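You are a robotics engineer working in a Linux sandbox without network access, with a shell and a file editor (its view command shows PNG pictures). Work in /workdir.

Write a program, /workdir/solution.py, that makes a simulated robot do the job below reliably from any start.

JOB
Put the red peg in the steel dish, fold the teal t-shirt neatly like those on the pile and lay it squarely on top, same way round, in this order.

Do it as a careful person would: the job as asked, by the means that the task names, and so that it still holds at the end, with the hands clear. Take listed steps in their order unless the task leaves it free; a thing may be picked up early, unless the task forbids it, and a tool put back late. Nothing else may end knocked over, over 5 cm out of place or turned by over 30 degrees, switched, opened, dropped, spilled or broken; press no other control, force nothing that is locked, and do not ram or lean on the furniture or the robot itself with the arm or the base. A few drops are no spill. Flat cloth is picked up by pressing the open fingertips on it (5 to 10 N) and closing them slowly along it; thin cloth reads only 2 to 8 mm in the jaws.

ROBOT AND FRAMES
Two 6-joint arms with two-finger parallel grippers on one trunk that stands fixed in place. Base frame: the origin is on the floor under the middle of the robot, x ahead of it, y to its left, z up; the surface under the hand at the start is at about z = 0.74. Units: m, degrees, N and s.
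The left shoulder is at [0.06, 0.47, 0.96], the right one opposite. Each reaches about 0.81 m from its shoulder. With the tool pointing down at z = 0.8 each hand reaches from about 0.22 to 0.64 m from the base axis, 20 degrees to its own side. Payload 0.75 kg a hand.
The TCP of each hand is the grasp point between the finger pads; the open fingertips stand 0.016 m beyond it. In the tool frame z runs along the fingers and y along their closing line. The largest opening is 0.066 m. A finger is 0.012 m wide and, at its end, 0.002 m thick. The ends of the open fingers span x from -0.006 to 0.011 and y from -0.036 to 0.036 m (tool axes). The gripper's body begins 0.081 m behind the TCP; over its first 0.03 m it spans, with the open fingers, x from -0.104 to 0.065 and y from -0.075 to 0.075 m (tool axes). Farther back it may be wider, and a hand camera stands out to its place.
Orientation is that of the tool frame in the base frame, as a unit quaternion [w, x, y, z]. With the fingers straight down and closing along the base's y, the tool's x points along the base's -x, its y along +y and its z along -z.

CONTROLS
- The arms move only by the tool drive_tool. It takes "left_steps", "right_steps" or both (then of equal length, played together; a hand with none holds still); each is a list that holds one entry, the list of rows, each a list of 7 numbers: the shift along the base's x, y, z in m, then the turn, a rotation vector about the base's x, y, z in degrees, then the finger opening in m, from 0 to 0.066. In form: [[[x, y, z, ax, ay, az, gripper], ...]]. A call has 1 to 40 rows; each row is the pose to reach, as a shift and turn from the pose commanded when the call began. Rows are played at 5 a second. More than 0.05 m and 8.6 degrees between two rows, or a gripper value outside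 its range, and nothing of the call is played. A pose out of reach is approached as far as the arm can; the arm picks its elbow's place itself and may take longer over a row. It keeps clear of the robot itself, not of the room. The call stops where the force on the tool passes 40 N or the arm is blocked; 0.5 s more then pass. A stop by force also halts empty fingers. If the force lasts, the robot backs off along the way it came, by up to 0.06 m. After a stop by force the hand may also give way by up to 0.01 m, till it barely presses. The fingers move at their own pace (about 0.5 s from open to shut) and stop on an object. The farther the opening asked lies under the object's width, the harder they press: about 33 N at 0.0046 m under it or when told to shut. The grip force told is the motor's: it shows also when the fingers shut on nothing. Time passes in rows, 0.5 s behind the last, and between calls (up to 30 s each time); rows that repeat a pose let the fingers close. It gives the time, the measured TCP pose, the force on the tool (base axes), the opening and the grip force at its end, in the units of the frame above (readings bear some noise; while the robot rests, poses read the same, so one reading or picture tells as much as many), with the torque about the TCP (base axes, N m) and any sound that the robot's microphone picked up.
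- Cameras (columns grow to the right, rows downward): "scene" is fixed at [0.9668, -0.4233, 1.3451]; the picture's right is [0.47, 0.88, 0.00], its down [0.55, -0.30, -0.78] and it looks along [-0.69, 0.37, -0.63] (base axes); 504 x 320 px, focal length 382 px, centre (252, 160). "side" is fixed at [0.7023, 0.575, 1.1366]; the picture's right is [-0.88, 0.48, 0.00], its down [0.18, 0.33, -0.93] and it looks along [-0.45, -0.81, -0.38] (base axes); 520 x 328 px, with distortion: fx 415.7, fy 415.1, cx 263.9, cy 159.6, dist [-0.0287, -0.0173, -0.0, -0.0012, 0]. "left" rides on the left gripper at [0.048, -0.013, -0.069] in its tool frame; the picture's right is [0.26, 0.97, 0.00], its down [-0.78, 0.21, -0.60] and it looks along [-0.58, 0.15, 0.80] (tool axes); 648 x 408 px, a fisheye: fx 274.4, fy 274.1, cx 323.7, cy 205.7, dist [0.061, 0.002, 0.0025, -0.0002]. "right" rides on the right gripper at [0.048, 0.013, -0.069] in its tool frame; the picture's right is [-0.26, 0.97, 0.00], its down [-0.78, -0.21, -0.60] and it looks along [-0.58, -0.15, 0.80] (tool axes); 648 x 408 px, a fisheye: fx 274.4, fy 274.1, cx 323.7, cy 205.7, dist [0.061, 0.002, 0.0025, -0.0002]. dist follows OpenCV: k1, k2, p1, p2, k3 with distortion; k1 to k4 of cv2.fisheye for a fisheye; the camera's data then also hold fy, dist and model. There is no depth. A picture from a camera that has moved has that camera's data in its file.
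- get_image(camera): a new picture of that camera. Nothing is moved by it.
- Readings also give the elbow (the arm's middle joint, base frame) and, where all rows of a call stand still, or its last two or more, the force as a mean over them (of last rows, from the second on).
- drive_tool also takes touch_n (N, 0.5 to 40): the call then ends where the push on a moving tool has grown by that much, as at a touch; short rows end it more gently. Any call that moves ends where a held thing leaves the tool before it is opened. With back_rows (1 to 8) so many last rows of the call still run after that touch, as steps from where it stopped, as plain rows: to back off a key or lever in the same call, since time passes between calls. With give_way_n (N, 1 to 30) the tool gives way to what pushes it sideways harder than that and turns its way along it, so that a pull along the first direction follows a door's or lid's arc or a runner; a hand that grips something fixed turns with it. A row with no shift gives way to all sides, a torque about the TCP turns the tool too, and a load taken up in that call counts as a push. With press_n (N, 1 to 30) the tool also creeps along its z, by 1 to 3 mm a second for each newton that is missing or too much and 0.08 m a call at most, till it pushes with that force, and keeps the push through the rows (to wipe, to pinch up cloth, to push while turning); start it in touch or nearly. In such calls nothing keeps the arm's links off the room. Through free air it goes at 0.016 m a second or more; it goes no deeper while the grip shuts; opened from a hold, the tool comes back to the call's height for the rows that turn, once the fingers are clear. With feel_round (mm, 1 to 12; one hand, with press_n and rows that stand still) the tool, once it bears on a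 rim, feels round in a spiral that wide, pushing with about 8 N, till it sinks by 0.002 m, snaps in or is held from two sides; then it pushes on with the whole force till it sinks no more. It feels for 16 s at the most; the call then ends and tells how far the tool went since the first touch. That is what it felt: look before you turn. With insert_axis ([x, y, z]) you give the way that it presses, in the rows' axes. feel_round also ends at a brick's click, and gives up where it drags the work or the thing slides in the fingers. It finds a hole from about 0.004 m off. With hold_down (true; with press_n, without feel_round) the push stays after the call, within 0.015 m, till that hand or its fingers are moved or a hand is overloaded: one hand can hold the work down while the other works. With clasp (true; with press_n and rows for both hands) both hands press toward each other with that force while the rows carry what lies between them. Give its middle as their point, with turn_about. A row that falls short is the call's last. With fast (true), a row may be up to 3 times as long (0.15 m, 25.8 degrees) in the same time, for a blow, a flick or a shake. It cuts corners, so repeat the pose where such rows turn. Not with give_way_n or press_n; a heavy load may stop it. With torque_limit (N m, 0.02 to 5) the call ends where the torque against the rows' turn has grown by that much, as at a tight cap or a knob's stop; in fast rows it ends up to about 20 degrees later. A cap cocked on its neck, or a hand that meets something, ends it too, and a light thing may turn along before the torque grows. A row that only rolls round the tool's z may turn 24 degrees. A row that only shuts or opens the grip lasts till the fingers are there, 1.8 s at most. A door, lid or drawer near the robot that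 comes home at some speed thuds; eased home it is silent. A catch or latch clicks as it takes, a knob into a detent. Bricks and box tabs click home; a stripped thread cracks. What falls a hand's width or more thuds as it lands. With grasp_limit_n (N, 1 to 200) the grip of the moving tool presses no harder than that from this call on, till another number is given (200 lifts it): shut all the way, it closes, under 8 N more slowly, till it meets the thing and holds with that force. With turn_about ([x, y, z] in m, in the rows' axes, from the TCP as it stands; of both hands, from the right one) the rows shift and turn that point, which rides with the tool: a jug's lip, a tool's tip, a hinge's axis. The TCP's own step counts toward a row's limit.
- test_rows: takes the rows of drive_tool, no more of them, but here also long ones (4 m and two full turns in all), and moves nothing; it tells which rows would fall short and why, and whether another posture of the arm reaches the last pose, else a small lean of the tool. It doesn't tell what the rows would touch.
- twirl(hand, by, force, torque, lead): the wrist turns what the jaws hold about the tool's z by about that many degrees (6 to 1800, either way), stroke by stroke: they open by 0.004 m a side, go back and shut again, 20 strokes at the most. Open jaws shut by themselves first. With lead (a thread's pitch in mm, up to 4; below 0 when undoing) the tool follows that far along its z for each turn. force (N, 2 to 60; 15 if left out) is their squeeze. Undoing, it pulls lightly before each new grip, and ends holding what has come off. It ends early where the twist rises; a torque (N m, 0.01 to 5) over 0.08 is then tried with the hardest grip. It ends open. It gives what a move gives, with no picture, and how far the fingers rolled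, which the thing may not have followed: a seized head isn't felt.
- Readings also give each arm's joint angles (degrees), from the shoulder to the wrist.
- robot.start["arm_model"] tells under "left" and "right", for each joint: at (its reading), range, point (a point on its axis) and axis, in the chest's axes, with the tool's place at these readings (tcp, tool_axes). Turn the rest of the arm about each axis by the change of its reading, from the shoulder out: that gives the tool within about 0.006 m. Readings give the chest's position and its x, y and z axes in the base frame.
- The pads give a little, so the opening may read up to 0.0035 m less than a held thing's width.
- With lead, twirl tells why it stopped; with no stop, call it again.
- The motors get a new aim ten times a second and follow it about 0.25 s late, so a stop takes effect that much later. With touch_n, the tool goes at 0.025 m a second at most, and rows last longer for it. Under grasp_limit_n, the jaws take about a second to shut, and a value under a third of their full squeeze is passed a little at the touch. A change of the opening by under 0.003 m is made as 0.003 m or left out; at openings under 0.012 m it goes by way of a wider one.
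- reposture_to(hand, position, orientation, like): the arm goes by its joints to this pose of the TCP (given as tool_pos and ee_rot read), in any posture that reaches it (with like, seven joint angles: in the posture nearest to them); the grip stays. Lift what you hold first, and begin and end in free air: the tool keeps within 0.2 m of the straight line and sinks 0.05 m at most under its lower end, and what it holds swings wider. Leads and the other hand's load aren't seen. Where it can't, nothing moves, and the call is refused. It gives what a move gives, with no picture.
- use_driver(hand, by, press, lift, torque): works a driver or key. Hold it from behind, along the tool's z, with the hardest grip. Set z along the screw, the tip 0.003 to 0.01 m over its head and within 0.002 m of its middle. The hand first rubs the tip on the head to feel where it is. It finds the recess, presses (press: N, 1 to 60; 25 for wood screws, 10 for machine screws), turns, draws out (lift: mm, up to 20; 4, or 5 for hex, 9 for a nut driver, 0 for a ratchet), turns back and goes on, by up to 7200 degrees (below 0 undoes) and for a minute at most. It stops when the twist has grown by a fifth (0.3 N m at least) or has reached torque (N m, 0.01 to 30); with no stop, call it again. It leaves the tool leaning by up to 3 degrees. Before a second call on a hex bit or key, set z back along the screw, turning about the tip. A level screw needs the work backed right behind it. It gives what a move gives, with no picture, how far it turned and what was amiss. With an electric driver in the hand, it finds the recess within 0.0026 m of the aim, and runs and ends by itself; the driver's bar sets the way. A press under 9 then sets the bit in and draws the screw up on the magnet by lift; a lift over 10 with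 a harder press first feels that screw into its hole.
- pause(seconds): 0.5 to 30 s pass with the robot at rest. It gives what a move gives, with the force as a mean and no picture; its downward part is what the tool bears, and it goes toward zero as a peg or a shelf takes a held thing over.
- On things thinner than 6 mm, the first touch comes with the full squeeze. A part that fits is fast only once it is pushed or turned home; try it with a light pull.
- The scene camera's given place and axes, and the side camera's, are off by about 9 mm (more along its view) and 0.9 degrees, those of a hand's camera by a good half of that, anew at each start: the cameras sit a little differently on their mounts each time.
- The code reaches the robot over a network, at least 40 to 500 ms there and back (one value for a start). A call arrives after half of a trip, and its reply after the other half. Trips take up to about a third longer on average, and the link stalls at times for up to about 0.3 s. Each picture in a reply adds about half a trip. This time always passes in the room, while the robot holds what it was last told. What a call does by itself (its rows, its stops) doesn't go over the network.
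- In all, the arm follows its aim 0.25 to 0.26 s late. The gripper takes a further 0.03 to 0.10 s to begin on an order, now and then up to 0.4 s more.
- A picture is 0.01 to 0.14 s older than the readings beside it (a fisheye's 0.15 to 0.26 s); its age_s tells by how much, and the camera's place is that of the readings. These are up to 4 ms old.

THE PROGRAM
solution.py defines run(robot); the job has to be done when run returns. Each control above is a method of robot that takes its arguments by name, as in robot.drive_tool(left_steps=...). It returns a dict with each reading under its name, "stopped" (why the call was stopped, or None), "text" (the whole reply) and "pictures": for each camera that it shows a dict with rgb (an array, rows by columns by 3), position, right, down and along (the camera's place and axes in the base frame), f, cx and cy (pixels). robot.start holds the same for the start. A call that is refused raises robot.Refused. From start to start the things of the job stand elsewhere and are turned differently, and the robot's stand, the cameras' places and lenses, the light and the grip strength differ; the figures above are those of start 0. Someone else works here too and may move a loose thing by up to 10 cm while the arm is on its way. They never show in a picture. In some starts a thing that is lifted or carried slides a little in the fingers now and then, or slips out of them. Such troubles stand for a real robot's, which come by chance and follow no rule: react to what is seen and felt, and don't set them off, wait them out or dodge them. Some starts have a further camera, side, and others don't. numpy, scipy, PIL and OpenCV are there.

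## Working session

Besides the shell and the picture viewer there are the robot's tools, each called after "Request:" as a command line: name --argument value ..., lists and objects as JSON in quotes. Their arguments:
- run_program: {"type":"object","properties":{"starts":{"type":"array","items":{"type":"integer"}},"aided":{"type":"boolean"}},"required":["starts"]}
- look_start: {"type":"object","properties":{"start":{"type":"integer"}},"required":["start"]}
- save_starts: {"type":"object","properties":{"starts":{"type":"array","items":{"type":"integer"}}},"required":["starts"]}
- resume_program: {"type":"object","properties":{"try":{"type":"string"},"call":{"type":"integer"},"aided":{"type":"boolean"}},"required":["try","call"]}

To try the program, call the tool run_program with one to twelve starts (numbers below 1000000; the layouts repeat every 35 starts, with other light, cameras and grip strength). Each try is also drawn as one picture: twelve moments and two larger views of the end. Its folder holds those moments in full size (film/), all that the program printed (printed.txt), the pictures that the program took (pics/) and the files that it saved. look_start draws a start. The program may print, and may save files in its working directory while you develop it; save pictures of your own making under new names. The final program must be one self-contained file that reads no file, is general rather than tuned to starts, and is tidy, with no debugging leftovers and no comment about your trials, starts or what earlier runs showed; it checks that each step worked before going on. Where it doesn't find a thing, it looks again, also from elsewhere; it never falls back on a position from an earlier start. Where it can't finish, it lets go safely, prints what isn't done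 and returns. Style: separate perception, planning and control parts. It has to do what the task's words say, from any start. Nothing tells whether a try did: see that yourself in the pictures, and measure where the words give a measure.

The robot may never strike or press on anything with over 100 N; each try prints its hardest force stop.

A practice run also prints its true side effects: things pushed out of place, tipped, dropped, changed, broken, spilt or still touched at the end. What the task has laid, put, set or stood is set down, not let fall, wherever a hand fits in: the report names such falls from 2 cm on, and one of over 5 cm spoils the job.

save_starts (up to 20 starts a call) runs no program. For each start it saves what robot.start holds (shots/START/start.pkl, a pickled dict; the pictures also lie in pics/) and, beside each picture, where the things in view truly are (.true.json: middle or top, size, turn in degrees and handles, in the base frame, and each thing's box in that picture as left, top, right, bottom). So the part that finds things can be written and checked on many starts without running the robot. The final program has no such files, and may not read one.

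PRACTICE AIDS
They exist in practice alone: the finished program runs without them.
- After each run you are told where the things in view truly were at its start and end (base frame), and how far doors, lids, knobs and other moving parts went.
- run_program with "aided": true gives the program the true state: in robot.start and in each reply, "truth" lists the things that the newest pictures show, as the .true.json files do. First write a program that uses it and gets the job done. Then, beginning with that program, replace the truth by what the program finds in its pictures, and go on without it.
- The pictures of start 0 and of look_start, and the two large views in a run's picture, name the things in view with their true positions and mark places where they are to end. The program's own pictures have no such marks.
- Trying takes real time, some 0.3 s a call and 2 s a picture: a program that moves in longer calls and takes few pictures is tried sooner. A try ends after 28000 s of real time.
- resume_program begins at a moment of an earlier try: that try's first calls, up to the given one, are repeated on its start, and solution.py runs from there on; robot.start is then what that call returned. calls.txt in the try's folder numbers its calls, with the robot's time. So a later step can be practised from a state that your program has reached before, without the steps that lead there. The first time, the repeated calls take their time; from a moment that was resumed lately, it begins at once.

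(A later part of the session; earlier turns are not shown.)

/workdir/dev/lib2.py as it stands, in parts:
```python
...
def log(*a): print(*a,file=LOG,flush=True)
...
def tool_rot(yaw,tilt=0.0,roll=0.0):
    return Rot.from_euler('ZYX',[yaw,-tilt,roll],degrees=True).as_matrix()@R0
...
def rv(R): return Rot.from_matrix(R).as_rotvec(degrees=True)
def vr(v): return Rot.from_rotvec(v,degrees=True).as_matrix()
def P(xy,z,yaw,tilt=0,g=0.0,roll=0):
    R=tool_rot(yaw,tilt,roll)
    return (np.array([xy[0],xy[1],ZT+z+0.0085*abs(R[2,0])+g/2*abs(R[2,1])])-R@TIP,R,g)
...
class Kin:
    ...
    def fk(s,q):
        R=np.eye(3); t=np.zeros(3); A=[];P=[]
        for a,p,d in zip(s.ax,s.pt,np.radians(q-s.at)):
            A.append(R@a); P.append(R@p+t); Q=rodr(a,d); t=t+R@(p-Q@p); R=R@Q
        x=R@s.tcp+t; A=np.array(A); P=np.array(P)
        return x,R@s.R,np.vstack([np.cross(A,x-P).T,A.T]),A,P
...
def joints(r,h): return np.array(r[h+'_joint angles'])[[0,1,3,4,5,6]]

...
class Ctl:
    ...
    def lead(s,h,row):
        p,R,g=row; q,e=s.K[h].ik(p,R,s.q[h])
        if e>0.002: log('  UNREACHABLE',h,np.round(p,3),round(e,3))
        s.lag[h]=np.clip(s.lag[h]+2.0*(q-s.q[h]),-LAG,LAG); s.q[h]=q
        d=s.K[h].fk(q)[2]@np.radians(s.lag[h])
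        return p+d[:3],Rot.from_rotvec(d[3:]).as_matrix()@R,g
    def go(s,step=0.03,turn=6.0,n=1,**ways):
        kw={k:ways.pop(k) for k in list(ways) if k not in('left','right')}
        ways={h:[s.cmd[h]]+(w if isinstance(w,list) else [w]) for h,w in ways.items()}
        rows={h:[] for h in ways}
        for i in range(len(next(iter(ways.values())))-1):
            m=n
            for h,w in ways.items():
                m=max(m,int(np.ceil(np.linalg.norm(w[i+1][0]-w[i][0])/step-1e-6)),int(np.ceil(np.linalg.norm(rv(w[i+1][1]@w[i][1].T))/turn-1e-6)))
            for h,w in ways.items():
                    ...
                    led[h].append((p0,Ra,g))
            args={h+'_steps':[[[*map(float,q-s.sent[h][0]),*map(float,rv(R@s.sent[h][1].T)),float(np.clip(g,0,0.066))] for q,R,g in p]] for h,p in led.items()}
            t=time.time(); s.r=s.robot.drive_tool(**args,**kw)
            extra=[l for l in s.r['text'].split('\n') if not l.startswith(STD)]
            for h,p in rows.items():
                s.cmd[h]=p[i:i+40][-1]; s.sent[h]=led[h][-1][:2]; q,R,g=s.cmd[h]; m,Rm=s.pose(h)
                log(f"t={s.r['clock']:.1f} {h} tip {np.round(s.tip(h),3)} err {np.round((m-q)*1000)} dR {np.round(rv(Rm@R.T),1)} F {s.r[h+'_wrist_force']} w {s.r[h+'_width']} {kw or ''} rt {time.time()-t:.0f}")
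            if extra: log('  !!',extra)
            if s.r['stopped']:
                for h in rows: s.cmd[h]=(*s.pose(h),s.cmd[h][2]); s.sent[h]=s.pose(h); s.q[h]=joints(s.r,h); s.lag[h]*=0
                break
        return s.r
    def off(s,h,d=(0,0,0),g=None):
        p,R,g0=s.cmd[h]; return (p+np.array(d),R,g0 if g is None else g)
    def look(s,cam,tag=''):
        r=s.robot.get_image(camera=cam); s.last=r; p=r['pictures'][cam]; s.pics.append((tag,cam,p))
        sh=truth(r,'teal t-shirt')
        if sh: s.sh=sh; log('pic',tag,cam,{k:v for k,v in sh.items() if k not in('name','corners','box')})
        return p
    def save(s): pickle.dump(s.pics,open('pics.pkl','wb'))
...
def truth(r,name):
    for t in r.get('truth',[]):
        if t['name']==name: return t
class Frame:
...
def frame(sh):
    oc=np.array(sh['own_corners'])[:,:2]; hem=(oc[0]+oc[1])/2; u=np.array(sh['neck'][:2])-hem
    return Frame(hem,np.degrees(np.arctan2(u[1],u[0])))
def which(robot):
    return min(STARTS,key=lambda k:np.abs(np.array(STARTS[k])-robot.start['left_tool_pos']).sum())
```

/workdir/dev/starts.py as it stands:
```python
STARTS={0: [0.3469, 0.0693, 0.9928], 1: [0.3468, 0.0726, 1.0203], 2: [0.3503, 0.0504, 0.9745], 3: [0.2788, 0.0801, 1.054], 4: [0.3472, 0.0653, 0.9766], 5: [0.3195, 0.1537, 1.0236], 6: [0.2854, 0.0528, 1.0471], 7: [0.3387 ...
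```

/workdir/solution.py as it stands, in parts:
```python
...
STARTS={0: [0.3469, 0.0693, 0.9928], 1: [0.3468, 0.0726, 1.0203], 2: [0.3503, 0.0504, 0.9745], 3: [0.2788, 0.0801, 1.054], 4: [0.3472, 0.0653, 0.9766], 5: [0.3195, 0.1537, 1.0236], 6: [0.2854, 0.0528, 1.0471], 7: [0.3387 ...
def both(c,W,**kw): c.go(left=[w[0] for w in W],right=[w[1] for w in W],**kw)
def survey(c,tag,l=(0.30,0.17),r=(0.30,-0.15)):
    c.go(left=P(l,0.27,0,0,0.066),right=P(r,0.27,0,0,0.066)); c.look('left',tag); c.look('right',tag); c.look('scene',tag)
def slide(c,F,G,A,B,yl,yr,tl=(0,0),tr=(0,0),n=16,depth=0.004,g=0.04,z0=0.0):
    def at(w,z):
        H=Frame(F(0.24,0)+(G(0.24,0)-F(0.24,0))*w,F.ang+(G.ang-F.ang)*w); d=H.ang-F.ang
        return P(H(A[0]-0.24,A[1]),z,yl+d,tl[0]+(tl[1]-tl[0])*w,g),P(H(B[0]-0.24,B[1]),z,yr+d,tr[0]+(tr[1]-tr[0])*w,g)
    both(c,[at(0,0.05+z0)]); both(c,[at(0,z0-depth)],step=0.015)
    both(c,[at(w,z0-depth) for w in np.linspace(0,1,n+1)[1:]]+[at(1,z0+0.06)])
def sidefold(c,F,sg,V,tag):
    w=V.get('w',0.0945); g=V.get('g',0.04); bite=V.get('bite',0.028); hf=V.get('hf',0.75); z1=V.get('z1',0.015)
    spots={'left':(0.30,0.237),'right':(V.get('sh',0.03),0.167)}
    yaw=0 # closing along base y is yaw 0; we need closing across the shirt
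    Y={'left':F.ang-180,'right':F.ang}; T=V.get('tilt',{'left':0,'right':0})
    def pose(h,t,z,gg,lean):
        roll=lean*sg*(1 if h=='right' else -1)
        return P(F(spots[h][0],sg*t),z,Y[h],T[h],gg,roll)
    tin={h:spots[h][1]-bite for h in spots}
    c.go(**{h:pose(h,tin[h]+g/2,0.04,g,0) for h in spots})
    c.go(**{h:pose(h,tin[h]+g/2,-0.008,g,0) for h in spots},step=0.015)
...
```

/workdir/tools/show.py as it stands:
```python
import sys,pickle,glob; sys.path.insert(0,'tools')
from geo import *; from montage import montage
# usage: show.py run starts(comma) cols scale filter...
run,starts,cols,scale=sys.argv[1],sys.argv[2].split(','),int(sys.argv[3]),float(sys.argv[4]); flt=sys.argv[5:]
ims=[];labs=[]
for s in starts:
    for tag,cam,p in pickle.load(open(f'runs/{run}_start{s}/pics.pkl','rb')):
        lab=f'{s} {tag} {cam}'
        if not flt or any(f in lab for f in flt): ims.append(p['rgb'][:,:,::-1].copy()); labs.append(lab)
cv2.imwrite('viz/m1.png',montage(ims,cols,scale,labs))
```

Request:
run_program --starts '[0,3,6,9,7,11,4]' --aided true

```text
start 0: the program ran to its end; ended at 46 s after 24 calls; force stops 0; side effects: none; picture: runs/006_start0/film.png
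truly, at the start (base frame, m): red peg middle [0.318, -0.205, 0.748], turned -177.0 degrees; tee dish top [0.56, -0.35, 0.744], turned -90.0 degrees; teal t-shirt middle [0.492, 0.151, 0.742], its own corners (two of the hem, then the upper outer ends) [[0.312, -0.07, 0.742], [0.225, 0.252, 0.742], [0.537, 0.425, 0.743], [0.668, -0.062, 0.743]], the middle of its top edge [0.688, 0.204, 0.742], 100% lying open; folded orange t-shirt middle [0.345, -0.433, 0.792], turned -87.0 degrees; folded yellow t-shirt middle [0.358, -0.431, 0.771], turned -86.0 degrees; steel dish middle [0.56, -0.35, 0.754], turned -90.0 degrees; folded red t-shirt middle [0.351, -0.428, 0.75], turned -89.0 degrees; red peg box middle [0.43, -0.605, 0.755], turned -3.0 degrees; yellow laundry soap middle [0.295, -0.605, 0.755], turned 3.0 degrees; green starch box middle [0.42, -0.7, 0.756], turned 1.0 degrees; purple whitener bottle middle [0.53, -0.71, 0.775], turned -90.0 degrees
truly, at the end (base frame, m): red peg middle [0.318, -0.205, 0.748], turned -177.0 degrees; tee dish top [0.56, -0.35, 0.744], turned -90.0 degrees; teal t-shirt middle [0.473, 0.08, 0.742], its own corners (two of the hem, then the upper outer ends) [[0.543, -0.194, 0.742], [0.24, -0.079, 0.742], [0.278, 0.274, 0.742], [0.748, 0.094, 0.742]], the middle of its top edge [0.546, 0.269, 0.742], 100% lying open; folded orange t-shirt middle [0.345, -0.433, 0.792], turned -87.0 degrees; folded yellow t-shirt middle [0.358, -0.431, 0.771], turned -86.0 degrees; folded red t-shirt middle [0.351, -0.428, 0.75], turned -89.0 degrees; silver key cap middle [0.295, 0.485, 0.75], turned 180.0 degrees; green key cap middle [0.37, 0.485, 0.75], turned 180.0 degrees

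start 3: the program ran to its end; ended at 34 s after 24 calls; force stops 0; side effects: none; picture: runs/006_start3/film.png
truly, at the start (base frame, m): red peg middle [0.437, -0.194, 0.748], turned 38.0 degrees; tee dish top [0.56, -0.35, 0.744], turned -90.0 degrees; teal t-shirt middle [0.517, 0.13, 0.742], its own corners (two of the hem, then the upper outer ends) [[0.31, -0.066, 0.742], [0.265, 0.264, 0.742], [0.597, 0.395, 0.743], [0.665, -0.105, 0.743]], the middle of its top edge [0.718, 0.157, 0.742], 100% lying open; folded orange t-shirt middle [0.342, -0.424, 0.792], turned -88.0 degrees; folded yellow t-shirt middle [0.355, -0.423, 0.771], turned -87.0 degrees; folded red t-shirt middle [0.347, -0.42, 0.75], turned -90.0 degrees; steel dish middle [0.56, -0.35, 0.754], turned -90.0 degrees
truly, at the end (base frame, m): red peg middle [0.442, -0.198, 0.748], turned 28.0 degrees; tee dish top [0.56, -0.35, 0.744], turned -90.0 degrees; teal t-shirt middle [0.466, 0.073, 0.742], its own corners (two of the hem, then the upper outer ends) [[0.54, -0.198, 0.742], [0.239, -0.087, 0.742], [0.268, 0.265, 0.742], [0.737, 0.086, 0.742]], the middle of its top edge [0.535, 0.261, 0.742], 100% lying open; folded orange t-shirt middle [0.342, -0.424, 0.792], turned -88.0 degrees; folded yellow t-shirt middle [0.355, -0.423, 0.771], turned -87.0 degrees; folded red t-shirt middle [0.347, -0.42, 0.75], turned -90.0 degrees; silver key cap middle [0.295, 0.485, 0.75], turned 180.0 degrees; green key cap middle [0.37, 0.485, 0.75], turned 180.0 degrees; silver key cap middle [0.295, 0.54, 0.75], turned 180.0 degrees; silver key cap middle [0.37, 0.54, 0.75], turned 180.0 degrees; steel dish middle [0.56, -0.35, 0.754], turned -90.0 degrees

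start 6: the program ran to its end; ended at 38 s after 24 calls; force stops 0; side effects: none; picture: runs/006_start6/film.png
truly, at the start (base frame, m): red peg middle [0.283, -0.172, 0.748], turned -126.0 degrees; tee dish top [0.56, -0.35, 0.744], turned -90.0 degrees; teal t-shirt middle [0.493, 0.182, 0.742], its own corners (two of the hem, then the upper outer ends) [[0.288, -0.016, 0.742], [0.24, 0.314, 0.742], [0.571, 0.448, 0.743], [0.643, -0.052, 0.743]], the middle of its top edge [0.694, 0.211, 0.742], 100% lying open; folded orange t-shirt middle [0.343, -0.39, 0.792], turned -87.0 degrees; folded yellow t-shirt middle [0.356, -0.388, 0.771], turned -86.0 degrees; folded red t-shirt middle [0.349, -0.385, 0.75], turned -88.0 degrees; steel dish middle [0.56, -0.35, 0.754], turned -90.0 degrees; yellow laundry soap middle [0.295, -0.605, 0.755], turned 3.0 degrees; red peg box middle [0.43, -0.605, 0.755], turned -3.0 degrees
truly, at the end (base frame, m): red peg middle [0.283, -0.172, 0.748], turned -126.0 degrees; tee dish top [0.56, -0.35, 0.744], turned -90.0 degrees; teal t-shirt middle [0.473, 0.082, 0.742], its own corners (two of the hem, then the upper outer ends) [[0.53, -0.191, 0.742], [0.239, -0.074, 0.742], [0.281, 0.278, 0.742], [0.748, 0.093, 0.742]], the middle of its top edge [0.548, 0.271, 0.742], 100% lying open; folded orange t-shirt middle [0.343, -0.39, 0.792], turned -87.0 degrees; folded yellow t-shirt middle [0.356, -0.388, 0.771], turned -86.0 degrees; folded red t-shirt middle [0.349, -0.385, 0.75], turned -88.0 degrees; silver key cap middle [0.295, 0.485, 0.75], turned 180.0 degrees

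start 9: the program ran to its end; ended at 32 s after 24 calls; force stops 0; side effects: none; picture: runs/006_start9/film.png
truly, at the start (base frame, m): red peg middle [0.332, -0.154, 0.748], turned -148.0 degrees; tee dish top [0.51, -0.3, 0.744], turned -90.0 degrees; teal t-shirt middle [0.438, 0.18, 0.742], its own corners (two of the hem, then the upper outer ends) [[0.222, -0.006, 0.742], [0.193, 0.326, 0.742], [0.531, 0.442, 0.743], [0.574, -0.061, 0.743]], the middle of its top edge [0.64, 0.198, 0.742], 100% lying open; folded orange t-shirt middle [0.297, -0.328, 0.792], turned -95.0 degrees; folded yellow t-shirt middle [0.307, -0.334, 0.771], turned -94.0 degrees; folded red t-shirt middle [0.301, -0.33, 0.75], turned -97.0 degrees; steel dish middle [0.51, -0.3, 0.754], turned -90.0 degrees; red peg box middle [0.38, -0.555, 0.755], turned -3.0 degrees; yellow laundry soap middle [0.245, -0.555, 0.755], turned 3.0 degrees
truly, at the end (base frame, m): red peg middle [0.332, -0.154, 0.748], turned -148.0 degrees; tee dish top [0.51, -0.3, 0.744], turned -90.0 degrees; teal t-shirt middle [0.459, 0.08, 0.742], its own corners (two of the hem, then the upper outer ends) [[0.527, -0.195, 0.742], [0.231, -0.075, 0.742], [0.263, 0.274, 0.742], [0.729, 0.095, 0.742]], the middle of its top edge [0.528, 0.267, 0.742], 100% lying open; folded orange t-shirt middle [0.297, -0.328, 0.792], turned -95.0 degrees; folded yellow t-shirt middle [0.307, -0.334, 0.771], turned -94.0 degrees; folded red t-shirt middle [0.301, -0.33, 0.75], turned -97.0 degrees; steel dish middle [0.51, -0.3, 0.754], turned -90.0 degrees; silver key cap middle [0.245, 0.535, 0.75], turned 180.0 degrees; green key cap middle [0.32, 0.535, 0.75], turned 180.0 degrees

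start 7: the program ran to its end; ended at 39 s after 24 calls; force stops 0; side effects: none; picture: runs/006_start7/film.png
truly, at the start (base frame, m): red peg middle [0.386, -0.184, 0.748], turned 26.0 degrees; tee dish top [0.51, -0.35, 0.744], turned -90.0 degrees; teal t-shirt middle [0.453, 0.11, 0.742], its own corners (two of the hem, then the upper outer ends) [[0.254, -0.095, 0.742], [0.196, 0.233, 0.742], [0.522, 0.378, 0.743], [0.61, -0.118, 0.743]], the middle of its top edge [0.653, 0.145, 0.742], 100% lying open; folded orange t-shirt middle [0.302, -0.422, 0.792], turned -91.0 degrees; folded yellow t-shirt middle [0.313, -0.425, 0.771], turned -90.0 degrees; steel dish middle [0.51, -0.35, 0.754], turned -90.0 degrees; folded red t-shirt middle [0.306, -0.421, 0.75], turned -93.0 degrees; red peg box middle [0.38, -0.605, 0.755], turned -3.0 degrees; yellow laundry soap middle [0.245, -0.605, 0.755], turned 3.0 degrees
truly, at the end (base frame, m): red peg middle [0.393, -0.196, 0.748], turned 8.0 degrees; tee dish top [0.51, -0.35, 0.744], turned -90.0 degrees; teal t-shirt middle [0.462, 0.063, 0.742], its own corners (two of the hem, then the upper outer ends) [[0.519, -0.212, 0.742], [0.231, -0.086, 0.742], [0.27, 0.258, 0.742], [0.734, 0.07, 0.742]], the middle of its top edge [0.537, 0.25, 0.742], 100% lying open; folded orange t-shirt middle [0.302, -0.422, 0.792], turned -91.0 degrees; folded yellow t-shirt middle [0.313, -0.425, 0.771], turned -90.0 degrees; folded red t-shirt middle [0.306, -0.421, 0.75], turned -93.0 degrees; silver key cap middle [0.245, 0.485, 0.75], turned 180.0 degrees; green key cap middle [0.32, 0.485, 0.75], turned 180.0 degrees; steel dish middle [0.51, -0.35, 0.754], turned -90.0 degrees

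start 11: the program ran to its end; ended at 38 s after 24 calls; force stops 0; side effects: none; picture: runs/006_start11/film.png
truly, at the start (base frame, m): red peg middle [0.444, -0.211, 0.748], turned -60.0 degrees; tee dish top [0.56, -0.35, 0.744], turned -90.0 degrees; teal t-shirt middle [0.471, 0.111, 0.742], its own corners (two of the hem, then the upper outer ends) [[0.265, -0.086, 0.742], [0.219, 0.243, 0.742], [0.55, 0.377, 0.743], [0.62, -0.123, 0.743]], the middle of its top edge [0.672, 0.139, 0.742], 100% lying open; folded orange t-shirt middle [0.344, -0.411, 0.792], turned -87.0 degrees; folded yellow t-shirt middle [0.357, -0.41, 0.771], turned -86.0 degrees; folded red t-shirt middle [0.351, -0.407, 0.75], turned -89.0 degrees; steel dish middle [0.56, -0.35, 0.754], turned -90.0 degrees; red peg box middle [0.43, -0.605, 0.755], turned -3.0 degrees; yellow laundry soap middle [0.295, -0.605, 0.755], turned 3.0 degrees
truly, at the end (base frame, m): red peg middle [0.459, -0.223, 0.748], turned -72.0 degrees; tee dish top [0.56, -0.35, 0.744], turned -90.0 degrees; teal t-shirt middle [0.458, 0.064, 0.743], its own corners (two of the hem, then the upper outer ends) [[0.529, -0.204, 0.747], [0.231, -0.092, 0.742], [0.266, 0.263, 0.742], [0.727, 0.066, 0.742]], the middle of its top edge [0.533, 0.25, 0.742], 100% lying open; folded orange t-shirt middle [0.344, -0.411, 0.792], turned -87.0 degrees; folded yellow t-shirt middle [0.357, -0.41, 0.771], turned -86.0 degrees; folded red t-shirt middle [0.351, -0.407, 0.75], turned -89.0 degrees; silver key cap middle [0.295, 0.485, 0.75], turned 180.0 degrees; green key cap middle [0.37, 0.485, 0.75], turned 180.0 degrees

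start 4: the program ran to its end; ended at 9 s after 75 calls; force stops 0; side effects: none; picture: runs/006_start4/film.png
truly, at the start (base frame, m): red peg middle [0.341, -0.177, 0.748], turned 46.0 degrees; tee dish top [0.51, -0.35, 0.744], turned -90.0 degrees; teal t-shirt middle [0.431, 0.15, 0.742], its own corners (two of the hem, then the upper outer ends) [[0.219, -0.041, 0.742], [0.183, 0.29, 0.742], [0.518, 0.413, 0.743], [0.573, -0.089, 0.743]], the middle of its top edge [0.633, 0.172, 0.742], 100% lying open; steel dish middle [0.51, -0.35, 0.754], turned -90.0 degrees; folded orange t-shirt middle [0.294, -0.401, 0.792], turned -92.0 degrees; red peg box middle [0.38, -0.605, 0.755], turned -3.0 degrees; folded yellow t-shirt middle [0.305, -0.403, 0.771], turned -91.0 degrees; folded red t-shirt middle [0.298, -0.4, 0.75], turned -93.0 degrees; purple whitener bottle middle [0.48, -0.71, 0.775], turned -90.0 degrees; green starch box middle [0.37, -0.7, 0.756], turned 1.0 degrees; yellow laundry soap middle [0.245, -0.605, 0.755], turned 3.0 degrees; blue detergent bar middle [0.24, -0.7, 0.753], turned -2.0 degrees; leaflet middle [0.714, -0.81, 0.873], turned -90.0 degrees
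truly, at the end (base frame, m): red peg middle [0.341, -0.177, 0.748], turned 46.0 degrees; tee dish top [0.51, -0.35, 0.744], turned -90.0 degrees; teal t-shirt middle [0.431, 0.15, 0.742], its own corners (two of the hem, then the upper outer ends) [[0.219, -0.041, 0.742], [0.183, 0.29, 0.742], [0.518, 0.413, 0.743], [0.573, -0.089, 0.743]], the middle of its top edge [0.633, 0.172, 0.742], 100% lying open; steel dish middle [0.51, -0.35, 0.754], turned -90.0 degrees; folded orange t-shirt middle [0.294, -0.401, 0.792], turned -92.0 degrees; red peg box middle [0.38, -0.605, 0.755], turned -3.0 degrees; folded yellow t-shirt middle [0.305, -0.403, 0.771], turned -91.0 degrees; folded red t-shirt middle [0.298, -0.4, 0.75], turned -93.0 degrees; purple whitener bottle middle [0.48, -0.71, 0.775], turned -90.0 degrees; green starch box middle [0.37, -0.7, 0.756], turned 1.0 degrees; yellow laundry soap middle [0.245, -0.605, 0.755], turned 3.0 degrees; blue detergent bar middle [0.24, -0.7, 0.753], turned -2.0 degrees; leaflet middle [0.714, -0.81, 0.873], turned -90.0 degrees
```

```bash
cd /workdir; cut -c1-170 runs/006_start4/log.txt; cut -c1-260 runs/006_start3/log.txt | grep -v ^pic;  python3 tools/show.py 006 0,3,6,9,7,11 4 0.7 "near left" "near right" "near scene" "over scene"
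```

```text
every row is in reach
plate 0 0 0 0.26 every row is in reach
plate 0 0 0 0.24 every row is in reach
plate 0 0 0 0.22 every row is in reach
plate 0 0 0 0.2 right hand would fall short: row 2 (row 2: the arm would meet the robot's body; short by 0.023 m and 0.0 degrees; no clear posture reaches the last po
plate 90 0 0 0.26 every row is in reach
plate 90 0 0 0.24 every row is in reach
plate 90 0 0 0.22 right hand would fall short: row 2 (row 2: the arm would meet the robot's body; short by 0.063 m and 0.0 degrees; no clear posture reaches the last po
plate -90 0 0 0.26 every row is in reach
plate -90 0 0 0.24 every row is in reach
plate -90 0 0 0.22 right hand would fall short: row 2 (row 2: the arm would meet the robot's body; short by 0.062 m and 0.0 degrees; no clear posture reaches the last po
plate 90 25 0 0.26 every row is in reach
plate 90 25 0 0.24 right hand would fall short: row 2 (row 2: the arm would meet the robot's body; short by 0.006 m and 0.0 degrees; no clear posture reaches the last po
plate 90 0 20 0.26 every row is in reach
plate 90 0 20 0.24 every row is in reach
plate 90 0 20 0.22 every row is in reach
plate 90 0 20 0.2 right hand would fall short: row 2 (row 2: the arm would meet the robot's body; short by 0.067 m and 0.0 degrees; no clear posture reaches the last po
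plate 90 0 -20 0.26 right hand would fall short: row 2 (row 2: the arm would meet the robot's body; short by 0.027 m and 0.0 degrees; no clear posture reaches the last po
pile -0.33 90 0 0 0.28 every row is in reach
pile -0.33 90 0 0 0.25 every row is in reach
pile -0.33 90 0 0 0.22 every row is in reach
pile -0.33 90 0 0 0.2 right hand would fall short: row 3 (row 3: the arm would meet the robot's body; short by 0.009 m and 0.0 degrees; no clear posture reaches the last 
pile -0.33 -90 0 0 0.28 every row is in reach
pile -0.33 -90 0 0 0.25 every row is in reach
pile -0.33 -90 0 0 0.22 every row is in reach
pile -0.33 -90 0 0 0.2 right hand would fall short: row 3 (row 3: the arm would meet the robot's body; short by 0.009 m and 0.0 degrees; no clear posture reaches the last
pile -0.33 0 0 0 0.28 every row is in reach
pile -0.33 0 0 0 0.25 every row is in reach
pile -0.33 0 0 0 0.22 every row is in reach
pile -0.33 0 0 0 0.2 every row is in reach
pile -0.33 0 0 0 0.18 every row is in reach
pile -0.33 90 25 0 0.28 every row is in reach
pile -0.33 90 25 0 0.25 every row is in reach
pile -0.33 90 25 0 0.22 every row is in reach
pile -0.33 90 25 0 0.2 right hand would fall short: row 3 (row 3: the arm would meet the robot's body; short by 0.006 m and 0.0 degrees; no clear posture reaches the last
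pile -0.33 -90 25 0 0.28 every row is in reach
pile -0.33 -90 25 0 0.25 every row is in reach
pile -0.33 -90 25 0 0.22 every row is in reach
pile -0.33 -90 25 0 0.2 right hand would fall short: row 3 (row 3: the arm would meet the robot's body; short by 0.006 m and 0.0 degrees; no clear posture reaches the las
pile -0.43 90 0 0 0.28 every row is in reach
pile -0.43 90 0 0 0.25 every row is in reach
pile -0.43 90 0 0 0.22 right hand would fall short: row 3 (row 3: the arm would meet the robot's body; short by 0.003 m and 0.0 degrees; no clear posture reaches the last
pile -0.43 -90 0 0 0.28 every row is in reach
pile -0.43 -90 0 0 0.25 every row is in reach
pile -0.43 -90 0 0 0.22 right hand would fall short: row 3 (row 3: the arm would meet the robot's body; short by 0.003 m and 0.0 degrees; no clear posture reaches the las
pile -0.43 0 0 0 0.28 every row is in reach
pile -0.43 0 0 0 0.25 every row is in reach
pile -0.43 0 0 0 0.22 every row is in reach
pile -0.43 0 0 0 0.2 every row is in reach
pile -0.43 0 0 0 0.18 right hand would fall short: row 3 (row 3: the arm would meet the robot's body; short by 0.007 m and 0.0 degrees; no clear posture reaches the last 
pile -0.43 90 25 0 0.28 every row is in reach
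pile -0.43 90 25 0 0.25 every row is in reach
pile -0.43 90 25 0 0.22 right hand would fall short: row 3 (row 3: the arm would meet the robot's body; short by 0.008 m and 0.0 degrees; no clear posture reaches the las
pile -0.43 -90 25 0 0.28 every row is in reach
pile -0.43 -90 25 0 0.25 every row is in reach
pile -0.43 -90 25 0 0.22 every row is in reach
pile -0.43 -90 25 0 0.2 right hand would fall short: row 3 (row 3: the arm would meet the robot's body; short by 0.015 m and 0.0 degrees; no clear posture reaches the las
pair 0 0.16 every row is in reach
pair 0 0.13 every row is in reach
pair 0 0.11 every row is in reach
pair 0 0.09 every row is in reach
pair 0 0.075 every row is in reach
pair 0 0.06 every row is in reach
pair 15 0.16 every row is in reach
pair 15 0.13 every row is in reach
pair 15 0.11 every row is in reach
pair 15 0.09 every row is in reach
pair 15 0.075 every row is in reach
pair 15 0.06 every row is in reach
pair 30 0.16 every row is in reach
pair 30 0.13 every row is in reach
pair 30 0.11 every row is in reach
pair 30 0.09 every row is in reach
pair 30 0.075 every row is in reach
pair 30 0.06 every row is in reach
t=3.5 left tip [0.593 0.212 0.789] err [-2.  2. -5.] dR [-1.1  1.3 -0.2] F [-19.7, 8.9, 4.2] w 0.04  rt 4
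t=3.5 right tip [0.368 0.018 0.788] err [-1. -1. -7.] dR [-0.4 -0.1  1. ] F [-7.7, -14.6, 3.1] w 0.04  rt 4
t=5.0 left tip [0.592 0.212 0.745] err [-3.  2.  5.] dR [-1.4  0.6 -0.1] F [-3.4, 0.7, 13.6] w 0.04  rt 6
t=5.0 right tip [0.369 0.019 0.743] err [-0. -1.  2.] dR [ 0.2 -0.7  0.7] F [-5.2, -11.1, 12.9] w 0.04  rt 6
  UNREACHABLE right [ 0.56  -0.096  0.756] 0.079
  UNREACHABLE right [ 0.574 -0.092  0.756] 0.127
  UNREACHABLE right [ 0.588 -0.087  0.756] 0.129
  UNREACHABLE right [ 0.588 -0.087  0.777] 0.106
  UNREACHABLE right [ 0.588 -0.087  0.798] 0.084
  UNREACHABLE right [ 0.588 -0.087  0.82 ] 0.063
t=8.7 left tip [0.435 0.181 0.743] err [ 16.  23. -59.] dR [ 1.3 -1.7 -9.8] F [12.3, -7.2, -0.3] w 0.04  rt 44
t=8.7 right tip [ 0.544 -0.098  0.742] err [-43. -12. -62.] dR [  1.8   1.6 -14.1] F [-20.8, -11.6, 10.4] w 0.0396  rt 44
  !! ['right hand out of reach, approached as far as the arm can: row 14 (row 14: joint 2 at its end (1 is at the shoulder); short by 0.014 m and 5.0 degrees)']
  UNREACHABLE right [ 0.573 -0.09   0.83 ] 0.048
  UNREACHABLE right [ 0.559 -0.093  0.841] 0.033
  UNREACHABLE right [ 0.545 -0.097  0.851] 0.004
t=13.5 left tip [0.308 0.196 0.944] err [  8.  26. -68.] dR [  0.7  -0.9 -10.6] F [1.1, -1.1, -9.1] w 0.0655  rt 21
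t=13.5 right tip [ 0.258 -0.166  0.933] err [-42. -16. -79.] dR [ -4.1  -2.2 -13.8] F [8.9, 11.9, -1.0] w 0.0636  rt 21
t=17.6 left tip [0.292 0.231 0.785] err [16. 13.  0.] dR [ 2.8  1.5 24.8] F [0.3, -1.0, 5.7] w 0.0496  rt 4
t=17.6 right tip [ 0.225 -0.107  0.784] err [-24. -46.  -0.] dR [ -2.5   4.6 -39.1] F [2.4, 4.1, 5.3] w 0.0492  rt 4
  !! ["right hand out of reach, approached as far as the arm can: row 13 (row 13: the arm would meet the robot's body; short by 0.012 m and 3.0 degrees)"]
t=19.0 left tip [0.291 0.232 0.773] err [15. 13. 37.] dR [ 3.1  1.7 24.5] F [1.7, -1.6, 7.4] w 0.0396  rt 1
t=19.0 right tip [ 0.225 -0.108  0.783] err [-24. -46.  47.] dR [ -2.7   4.6 -38.8] F [-1.0, -1.1, 4.5] w 0.0403  rt 1
  !! ["right hand out of reach, approached as far as the arm can: row 1 (row 1: the arm would meet the robot's body; short by 0.012 m and 0.0 degrees)"]
t=21.8 left tip [0.313 0.222 0.773] err [18. 11. 37.] dR [ 3.   1.3 24.2] F [-10.3, 6.5, 3.1] w 0.0  rt 2
t=21.8 right tip [ 0.246 -0.115  0.784] err [-23. -46.  48.] dR [ -3.    4.7 -38.8] F [-6.1, -11.1, 2.4] w 0.0  rt 2
  UNREACHABLE left [0.485 0.143 0.836] 0.053
  UNREACHABLE left [0.503 0.137 0.819] 0.105
  UNREACHABLE left [0.514 0.133 0.799] 0.127
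  UNREACHABLE left [0.518 0.131 0.777] 0.149
t=25.9 left tip [0.487 0.158 0.857] err [-24.  26.  95.] dR [10.9 -7.2 23. ] F [-21.4, 10.8, 0.1] w 0.0  rt 3
t=25.9 right tip [ 0.318 -0.135  0.836] err [-35. -36.  74.] dR [-20.5   6.1 -34.2] F [-12.7, -10.1, 0.6] w 0.0  rt 3
  !! ['left hand out of reach, approached as far as the arm can: row 13 (row 13: joint 2 at its end (1 is at the shoulder); short by 0.01 m and 1.0 degrees)']
  UNREACHABLE left [0.518 0.131 0.777] 0.149
t=27.8 left tip [0.487 0.159 0.848] err [-24.  26.  86.] dR [11.6 -6.3 22.8] F [0.2, -0.1, -0.6] w 0.0252  rt 1
t=27.8 right tip [ 0.318 -0.135  0.836] err [-35. -36.  73.] dR [-20.4   6.1 -34.2] F [-9.8, -8.0, 2.6] w 0.0252  rt 1
  UNREACHABLE left [0.532 0.126 0.792] 0.137
  UNREACHABLE left [0.546 0.121 0.807] 0.129
  UNREACHABLE left [0.546 0.121 0.837] 0.106
  UNREACHABLE left [0.546 0.121 0.867] 0.089
t=28.7 left tip [0.485 0.161 0.841] err [-54.  38. -11.] dR [12.4 -5.6 22.6] F [0.4, -0.3, -5.5] w 0.0252  rt 1
t=28.7 right tip [ 0.333 -0.142  0.849] err [-48. -34.  -4.] dR [-21.6   5.8 -34. ] F [-6.1, -4.9, -4.7] w 0.0252  rt 1
  !! ['left hand out of reach, approached as far as the arm can: row 1 (row 1: joint 2 at its end (1 is at the shoulder); short by 0.026 m and 0.0 degrees)']
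  UNREACHABLE left [0.534 0.124 0.875] 0.074
  UNREACHABLE left [0.522 0.126 0.883] 0.059
  UNREACHABLE left [0.51  0.128 0.891] 0.043
  UNREACHABLE left [0.497 0.131 0.899] 0.028
  UNREACHABLE left [0.485 0.133 0.907] 0.002
t=33.5 left tip [0.249 0.207 1.01 ] err [-50.  35.  -2.] dR [12.   0.3 23.8] F [8.7, -12.0, 0.0] w 0.064  rt 4
t=33.5 right tip [ 0.252 -0.182  1.007] err [-47. -30.  -5.] dR [-11.5   1.5 -38.9] F [0.6, -1.3, -9.1] w 0.064  rt 4
```

View /workdir/viz/m1.png

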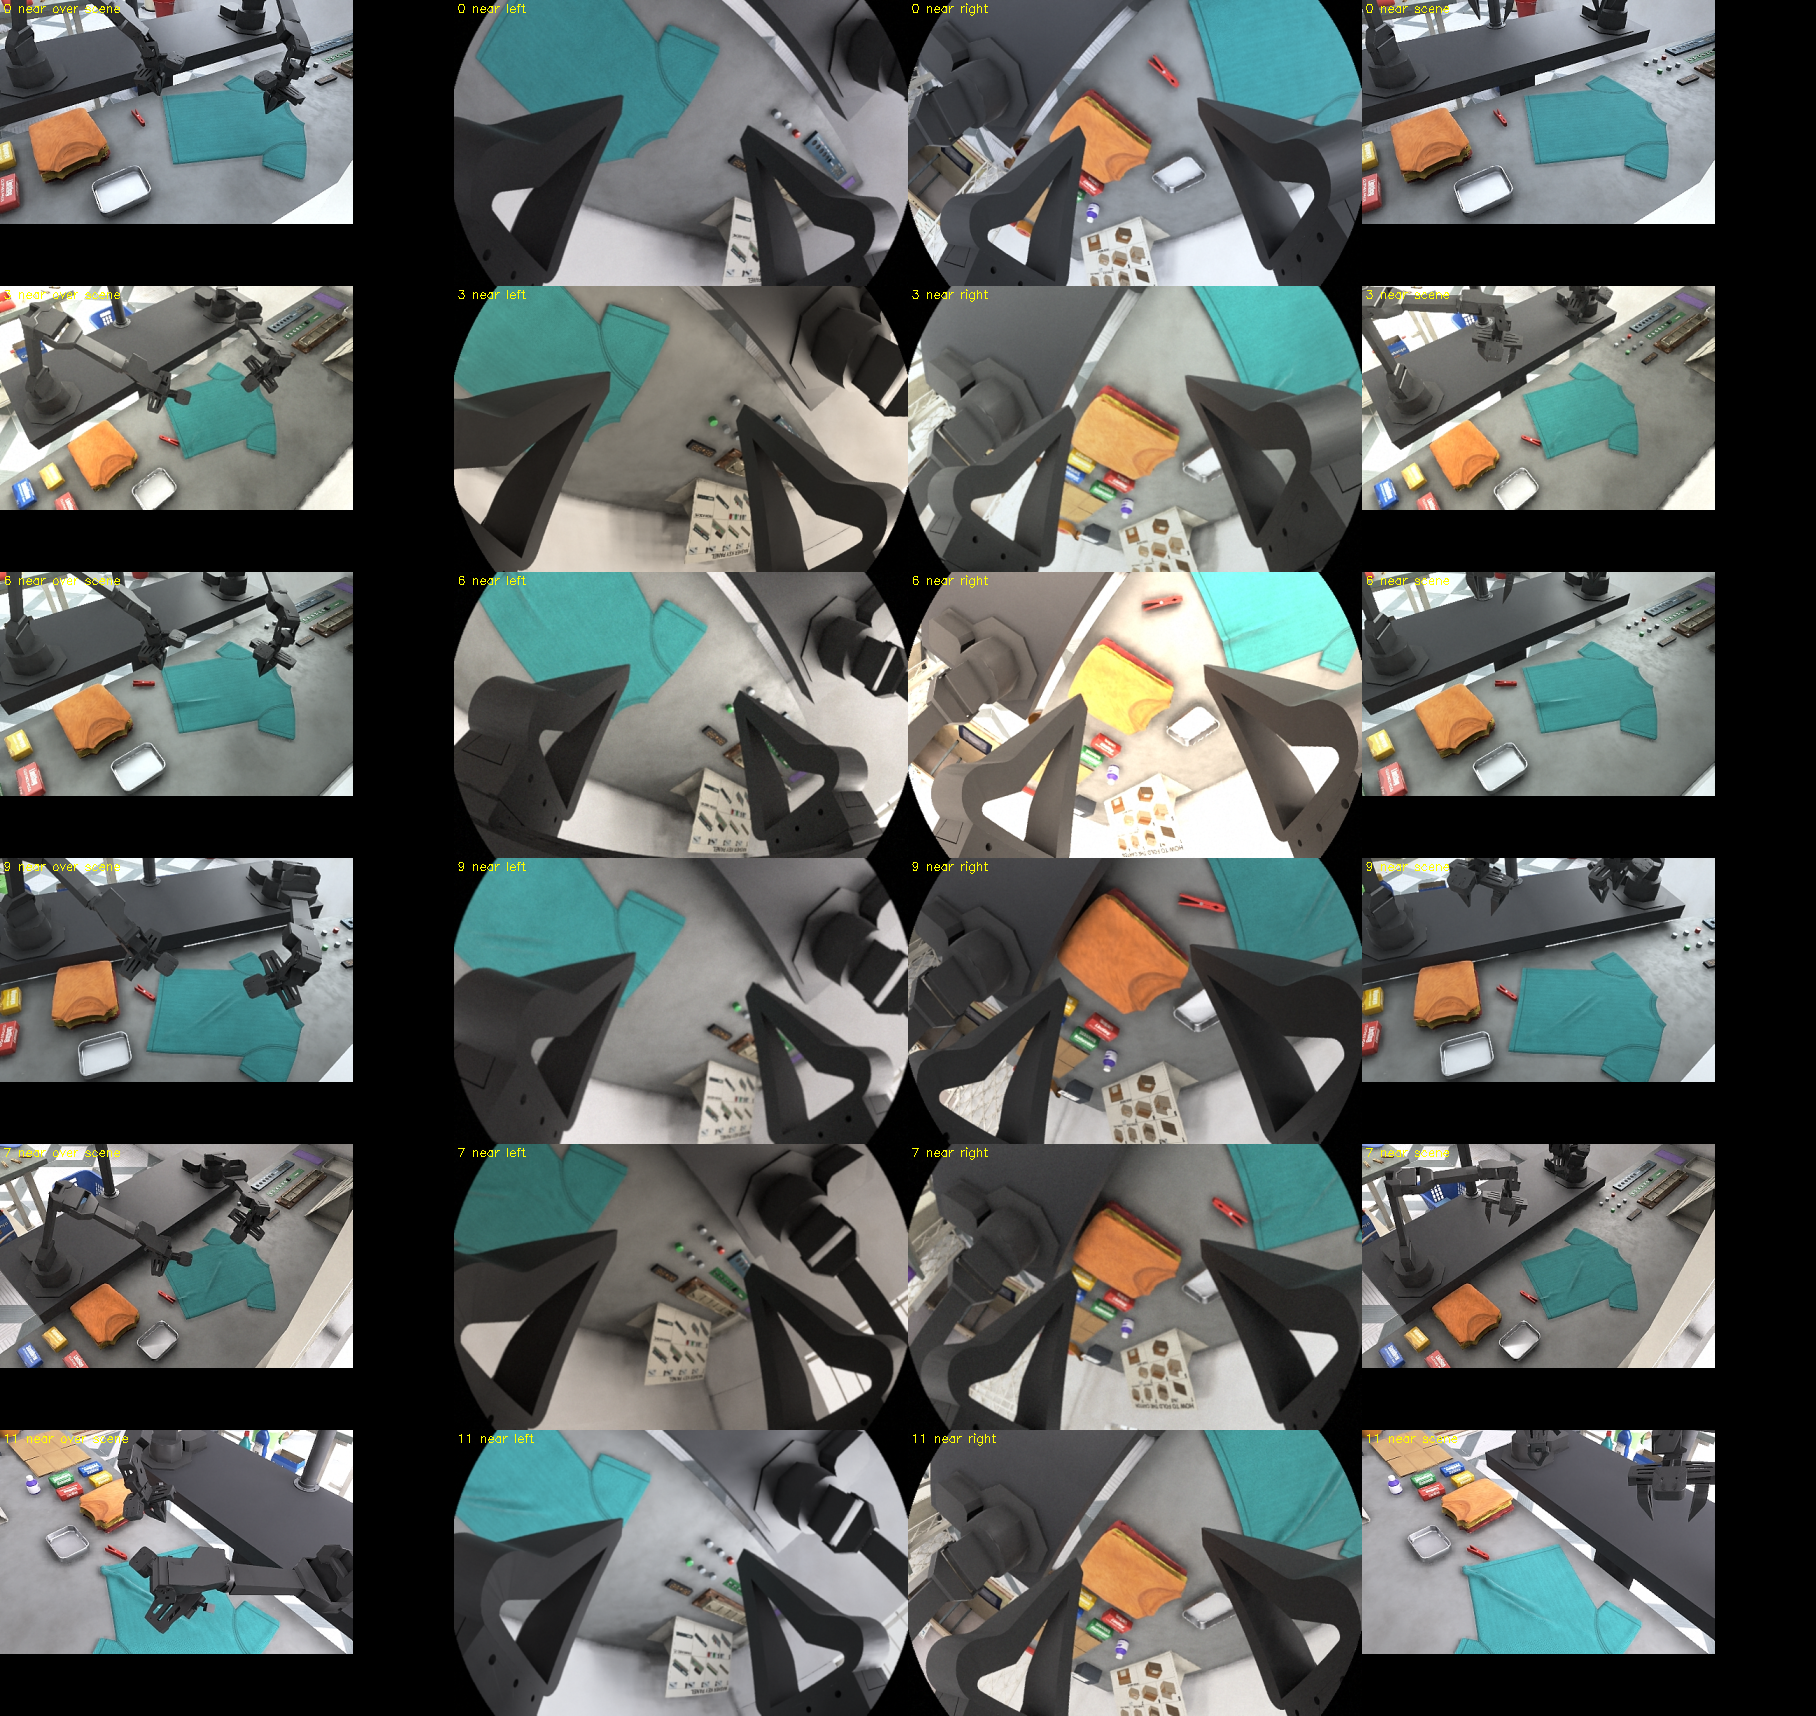

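```bash
cd /workdir; python3 - <<'E'
s=open('dev/lib2.py').read()
s=s.replace("def go(s,step=0.03,turn=6.0,n=1,**ways):","def go(s,step=0.03,turn=6.0,n=1,contact=False,**ways):")
old=s[s.index("            if s.r['stopped']:\n                for h in rows: s.cmd"):s.index("        return s.r\n    def off")]
new='''            cut=s.r['stopped'] or any('reach' in l for l in extra)
            for h in rows:
                if cut: s.cmd[h]=(*s.pose(h),s.cmd[h][2]); s.q[h]=joints(s.r,h)
                if cut or not contact:
                    m,Rm=s.pose(h); d=s.K[h].fk(s.q[h])[2]@np.radians(s.lag[h])
                    k=1.0 if cut else 0.6
                    s.sent[h]=(s.sent[h][0]+k*(m+d[:3]-s.sent[h][0]),vr(k*rv(Rot.from_rotvec(d[3:]).as_matrix()@Rm@s.sent[h][1].T))@s.sent[h][1])
            if cut: break
'''
s=s.replace(old,new)
s=s.replace("        if e>0.002: log('  UNREACHABLE',h,np.round(p,3),round(e,3))\n","""        if e>0.002 or q[1]>67.5 or q[2]<12: log('  UNREACHABLE',h,np.round(p,3),round(e,3),q.round())
        B=p+BODY@R.T
        if ((B[:,0]<0.162)&(B[:,2]<0.905)).any(): log('  PLATE',h,np.round(p,3))
        if B[:,2].min()<0.765: log('  TABLE',h,np.round(p,3))
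""")
s=s.replace("LAG=np","BODY=np.array([[x,y,z] for x,yy in((-0.104,0.04),(-0.03,0.075),(0.065,0.075)) for y in(-yy,yy) for z in(-0.081,-0.111)])\nLAG=np")
s=s.replace("        sh=truth(r,'teal t-shirt')\n","        sh=truth(r,'teal t-shirt')\n")
s+='''
def both(c,W,**kw): c.go(left=[w[0] for w in W],right=[w[1] for w in W],**kw)
SH={'left':np.array([0.06,0.47]),'right':np.array([0.06,-0.47])}
def poke(h,xy,z,yaw,g=0.0):
    d=np.array(xy)-SH[h]; r=np.linalg.norm(d); d/=r
    t=np.degrees(np.arcsin(np.clip((r-0.54)/0.2,0,0.75)))
    R=vr(t*np.array([d[1],-d[0],0]))@tool_rot(yaw)
    return (np.array([xy[0],xy[1],ZT+z+0.0085*abs(R[2,0])+g/2*abs(R[2,1])])-R@TIP,R,g)
def slide(c,F,G,A,B,yl,yr,n=16,depth=0.004,z0=0.0,stretch=0.008,mid=0.24):
    e=np.subtract(A,B); e=e/np.linalg.norm(e)*stretch/2
    def at(w,z):
        H=Frame(F(mid,0)+(G(mid,0)-F(mid,0))*w,F.ang+(G.ang-F.ang)*w); d=H.ang-F.ang
        return poke('left',H(A[0]-mid+e[0]*w,A[1]+e[1]*w),z,yl+d),poke('right',H(B[0]-mid-e[0]*w,B[1]-e[1]*w),z,yr+d)
    both(c,[at(0,0.05+z0)],step=0.045,turn=8)
    both(c,[at(0,0.02+z0),at(0,0.005+z0),at(0,z0-depth),at(0,z0-depth)]+[at(w,z0-depth) for w in np.linspace(0,1,n+1)[1:]]+[at(1,z0-depth)]+[at(1,z0+0.06)])
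def survey(c,tag,l=(0.30,0.17),r=(0.30,-0.15),cams=('left','right','scene')):
    c.go(left=P(l,0.27,0,0,0.066),right=P(r,0.27,0,0,0.066),step=0.045,turn=8)
    for k in cams: c.look(k,tag)
'''
open('dev/lib2.py','w').write(s)
E
cat > tools/dry.py <<'E'
import sys,os,pickle,numpy as np,importlib.util,json,glob
from scipy.spatial.transform import Rotation as Rot
sys.path.insert(0,'/workdir/tools')
from kin import Kin,joints
class Fake:
    class Refused(Exception): pass
    def __init__(s,k):
        s.start=pickle.load(open(f'/workdir/shots/{k}/start.pkl','rb')); T={}
        for f in glob.glob(f'/workdir/shots/{k}/pics/*.true.json'):
            for t in json.load(open(f))['things']: T[t['name']]=t
        s.start['truth']=list(T.values()); s.r={k:v for k,v in s.start.items()}; s.r['text']=''; s.fake=True; s.gap=9
        s.K={h:Kin(s.start,h) for h in('left','right')}
    def drive_tool(s,left_steps=None,right_steps=None,**kw):
        r=dict(s.r); tr={}
        for h,st in(('left',left_steps),('right',right_steps)):
            q=r[h+'_ee_rot']; R=Rot.from_quat([*q[1:],q[0]]); p=np.array(r[h+'_tool_pos']); tr[h]=[(p,R)]*40
            if st:
                a=np.array(st[0]); n=len(a); assert n<=40
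                assert np.linalg.norm(np.diff(np.vstack([np.zeros(3),a[:,:3]]),axis=0),axis=1).max()<=0.05
                tr[h]=[(p+x[:3],Rot.from_rotvec(x[3:6],degrees=True)*R) for x in a]
                p,R=tr[h][-1]; r[h+'_tool_pos']=p.tolist(); q=R.as_quat(); r[h+'_ee_rot']=[q[3],*q[:3]]; r[h+'_width']=max(0.003,a[-1,6])
        B=np.array([[x,y,z] for x,yy in((-0.104,0.04),(-0.06,0.04),(-0.03,0.075),(0.02,0.075),(0.065,0.075)) for y in(-yy,0,yy) for z in(-0.081,-0.115,-0.15)]+[[0,y,z] for y in(-.036,.036) for z in(0.016,-0.03)])
        g=min(np.linalg.norm((tr['left'][i][0]+tr['left'][i][1].apply(B))[:,None]-(tr['right'][i][0]+tr['right'][i][1].apply(B)),axis=-1).min() for i in range(n))
        if g<0.04: print('HANDS CLOSE',round(g,3),'t',round(r['clock'],1))
        r['clock']+=n*0.2+0.6; s.r=r; return r
    def get_image(s,camera): return s.r
    def pause(s,seconds): return s.r
for k in map(int,sys.argv[1].split(',')):
    os.chdir('/tmp'); sp=importlib.util.spec_from_file_location('S','/workdir/solution.py'); S=importlib.util.module_from_spec(sp); sp.loader.exec_module(S)
    f=Fake(k); S.run(f); L=open('/tmp/log.txt').read().split('\n'); t=''
    bad=[]
    for l in L:
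        if l.startswith('t='): t=l.split()[0]
        if l.startswith(('  UNR','  PLA','  TAB')): bad.append(t+l)
    print('start',k,'clock %.0f'%f.r['clock'],'problems',len(bad)); [print(b) for b in bad[::max(1,len(bad)//6)]]
E
cat > dev/fold.py <<'E'
def sidefold(c,F,sg,V,tag):
    w=V.get('w',0.0945); g=V.get('g',0.04); bite=V.get('bite',0.028); hf=V.get('hf',0.75); z1=V.get('z1',0.015)
    spots={'left':(0.30,0.237),'right':(V.get('sh',0.03),0.167)}
    Y={'left':F.ang-180,'right':F.ang}; T=V['tilt']
    def pose(h,t,z,gg,lean):
        roll=lean*sg*(1 if h=='right' else -1)
        return P(F(spots[h][0],sg*t),z,Y[h],T[h],gg,roll)
    tin={h:spots[h][1]-bite for h in spots}
    c.go(**{h:pose(h,tin[h]+g/2,0.04,g,0) for h in spots},step=0.045,turn=8)
    c.go(**{h:pose(h,tin[h]+g/2,-0.006,g,0) for h in spots},step=0.015,contact=True)
    keep=V.get('keep',1.0)
    tc={h:tin[h]+g/2*(1-keep) for h in spots}
    c.go(**{h:pose(h,tc[h],-0.006,0,0) for h in spots},n=8,contact=True)
    if V.get('pics',1): c.look('left',tag+' pinch'); c.look('right',tag+' pinch')
    ways={h:[] for h in spots}; n=12
    for k in range(1,n+1):
        th=np.pi*k/n; u=(1-np.cos(th))/2
        for h in spots:
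            r=tin[h]-w
            ways[h].append(pose(h,w+r*np.cos(th)+(tc[h]-tin[h])*(1-u)-V.get('over',0.0)*u,z1*u+0.004*(1-u)+hf*r*np.sin(th),0,V.get('lean',0)*u))
    c.go(**ways)
    if V.get('pics',1): c.look('left',tag+' over'); c.look('right',tag+' over')
    c.go(**{h:c.off(h,g=0.025) for h in spots},n=1)
    d=np.r_[-sg*F.v*0.015,0.035]
    c.go(**{h:[c.off(h,d),c.off(h,d+[0,0,0.05])] for h in spots})
def pose_from(c,G,pts):
    if getattr(c.robot,'fake',0): return G
    T={'hr':(0,-0.1665),'hl':(0,0.1665),'sl':(0.3465,0.2525),'sr':(0.3465,-0.2525),'n':(0.4343,0)}
    oc=c.sh['own_corners']; M={'hr':oc[0],'hl':oc[1],'sl':oc[2],'sr':oc[3],'n':c.sh['neck']}
    a=np.array([T[k] for k in pts]); b=np.array([M[k][:2] for k in pts]); A=a-a.mean(0); B=b-b.mean(0)
    ang=np.degrees(np.arctan2((A[:,0]*B[:,1]-A[:,1]*B[:,0]).sum(),(A*B).sum()))
    F=Frame((0,0),ang); F.o=b.mean(0)-F(*a.mean(0))
    log('FRAME',F.o.round(3),round(ang,1),'wanted',G.o,G.ang,{k:(round(float((M[k][:2]-F.o)@F.u),3),round(float((M[k][:2]-F.o)@F.v),3),M[k][2]) for k in M})
    return F
E
cat > dev/e5.py <<'E'
def run(robot):
    c=Ctl(robot); F=frame(truth(robot.start,'teal t-shirt')); k=which(robot)
    V={0:{},3:{'lean':20},6:{'keep':0.0},9:{'lean':20,'hf':0.5,'z1':0.008},7:{'lean':20,'bite':0.02},11:{'lean':20,'over':0.01,'hf':1.0}}.get(k)
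    try:
        G=Frame((0.485,-0.11),90)
        slide(c,F,G,(0.33,0.07),(0.06,-0.07),-40,10)
        survey(c,'rot',cams=('left',)); F=pose_from(c,G,['hr','hl','sl','sr','n'])
        V['tilt']={'left':25,'right':25}
        sidefold(c,F,1,V,'near')
        survey(c,'near'); pose_from(c,G,['hr','sr','n'])
    finally: c.save()
E
cat dev/lib2.py dev/starts.py dev/fold.py dev/e5.py > solution.py; python3 tools/dry.py 0,3,6,9,7,11
```

```text
start 0 clock 27 problems 0
start 3 clock 29 problems 0
start 6 clock 28 problems 0
start 9 clock 28 problems 0
start 7 clock 28 problems 0
start 11 clock 29 problems 0
```

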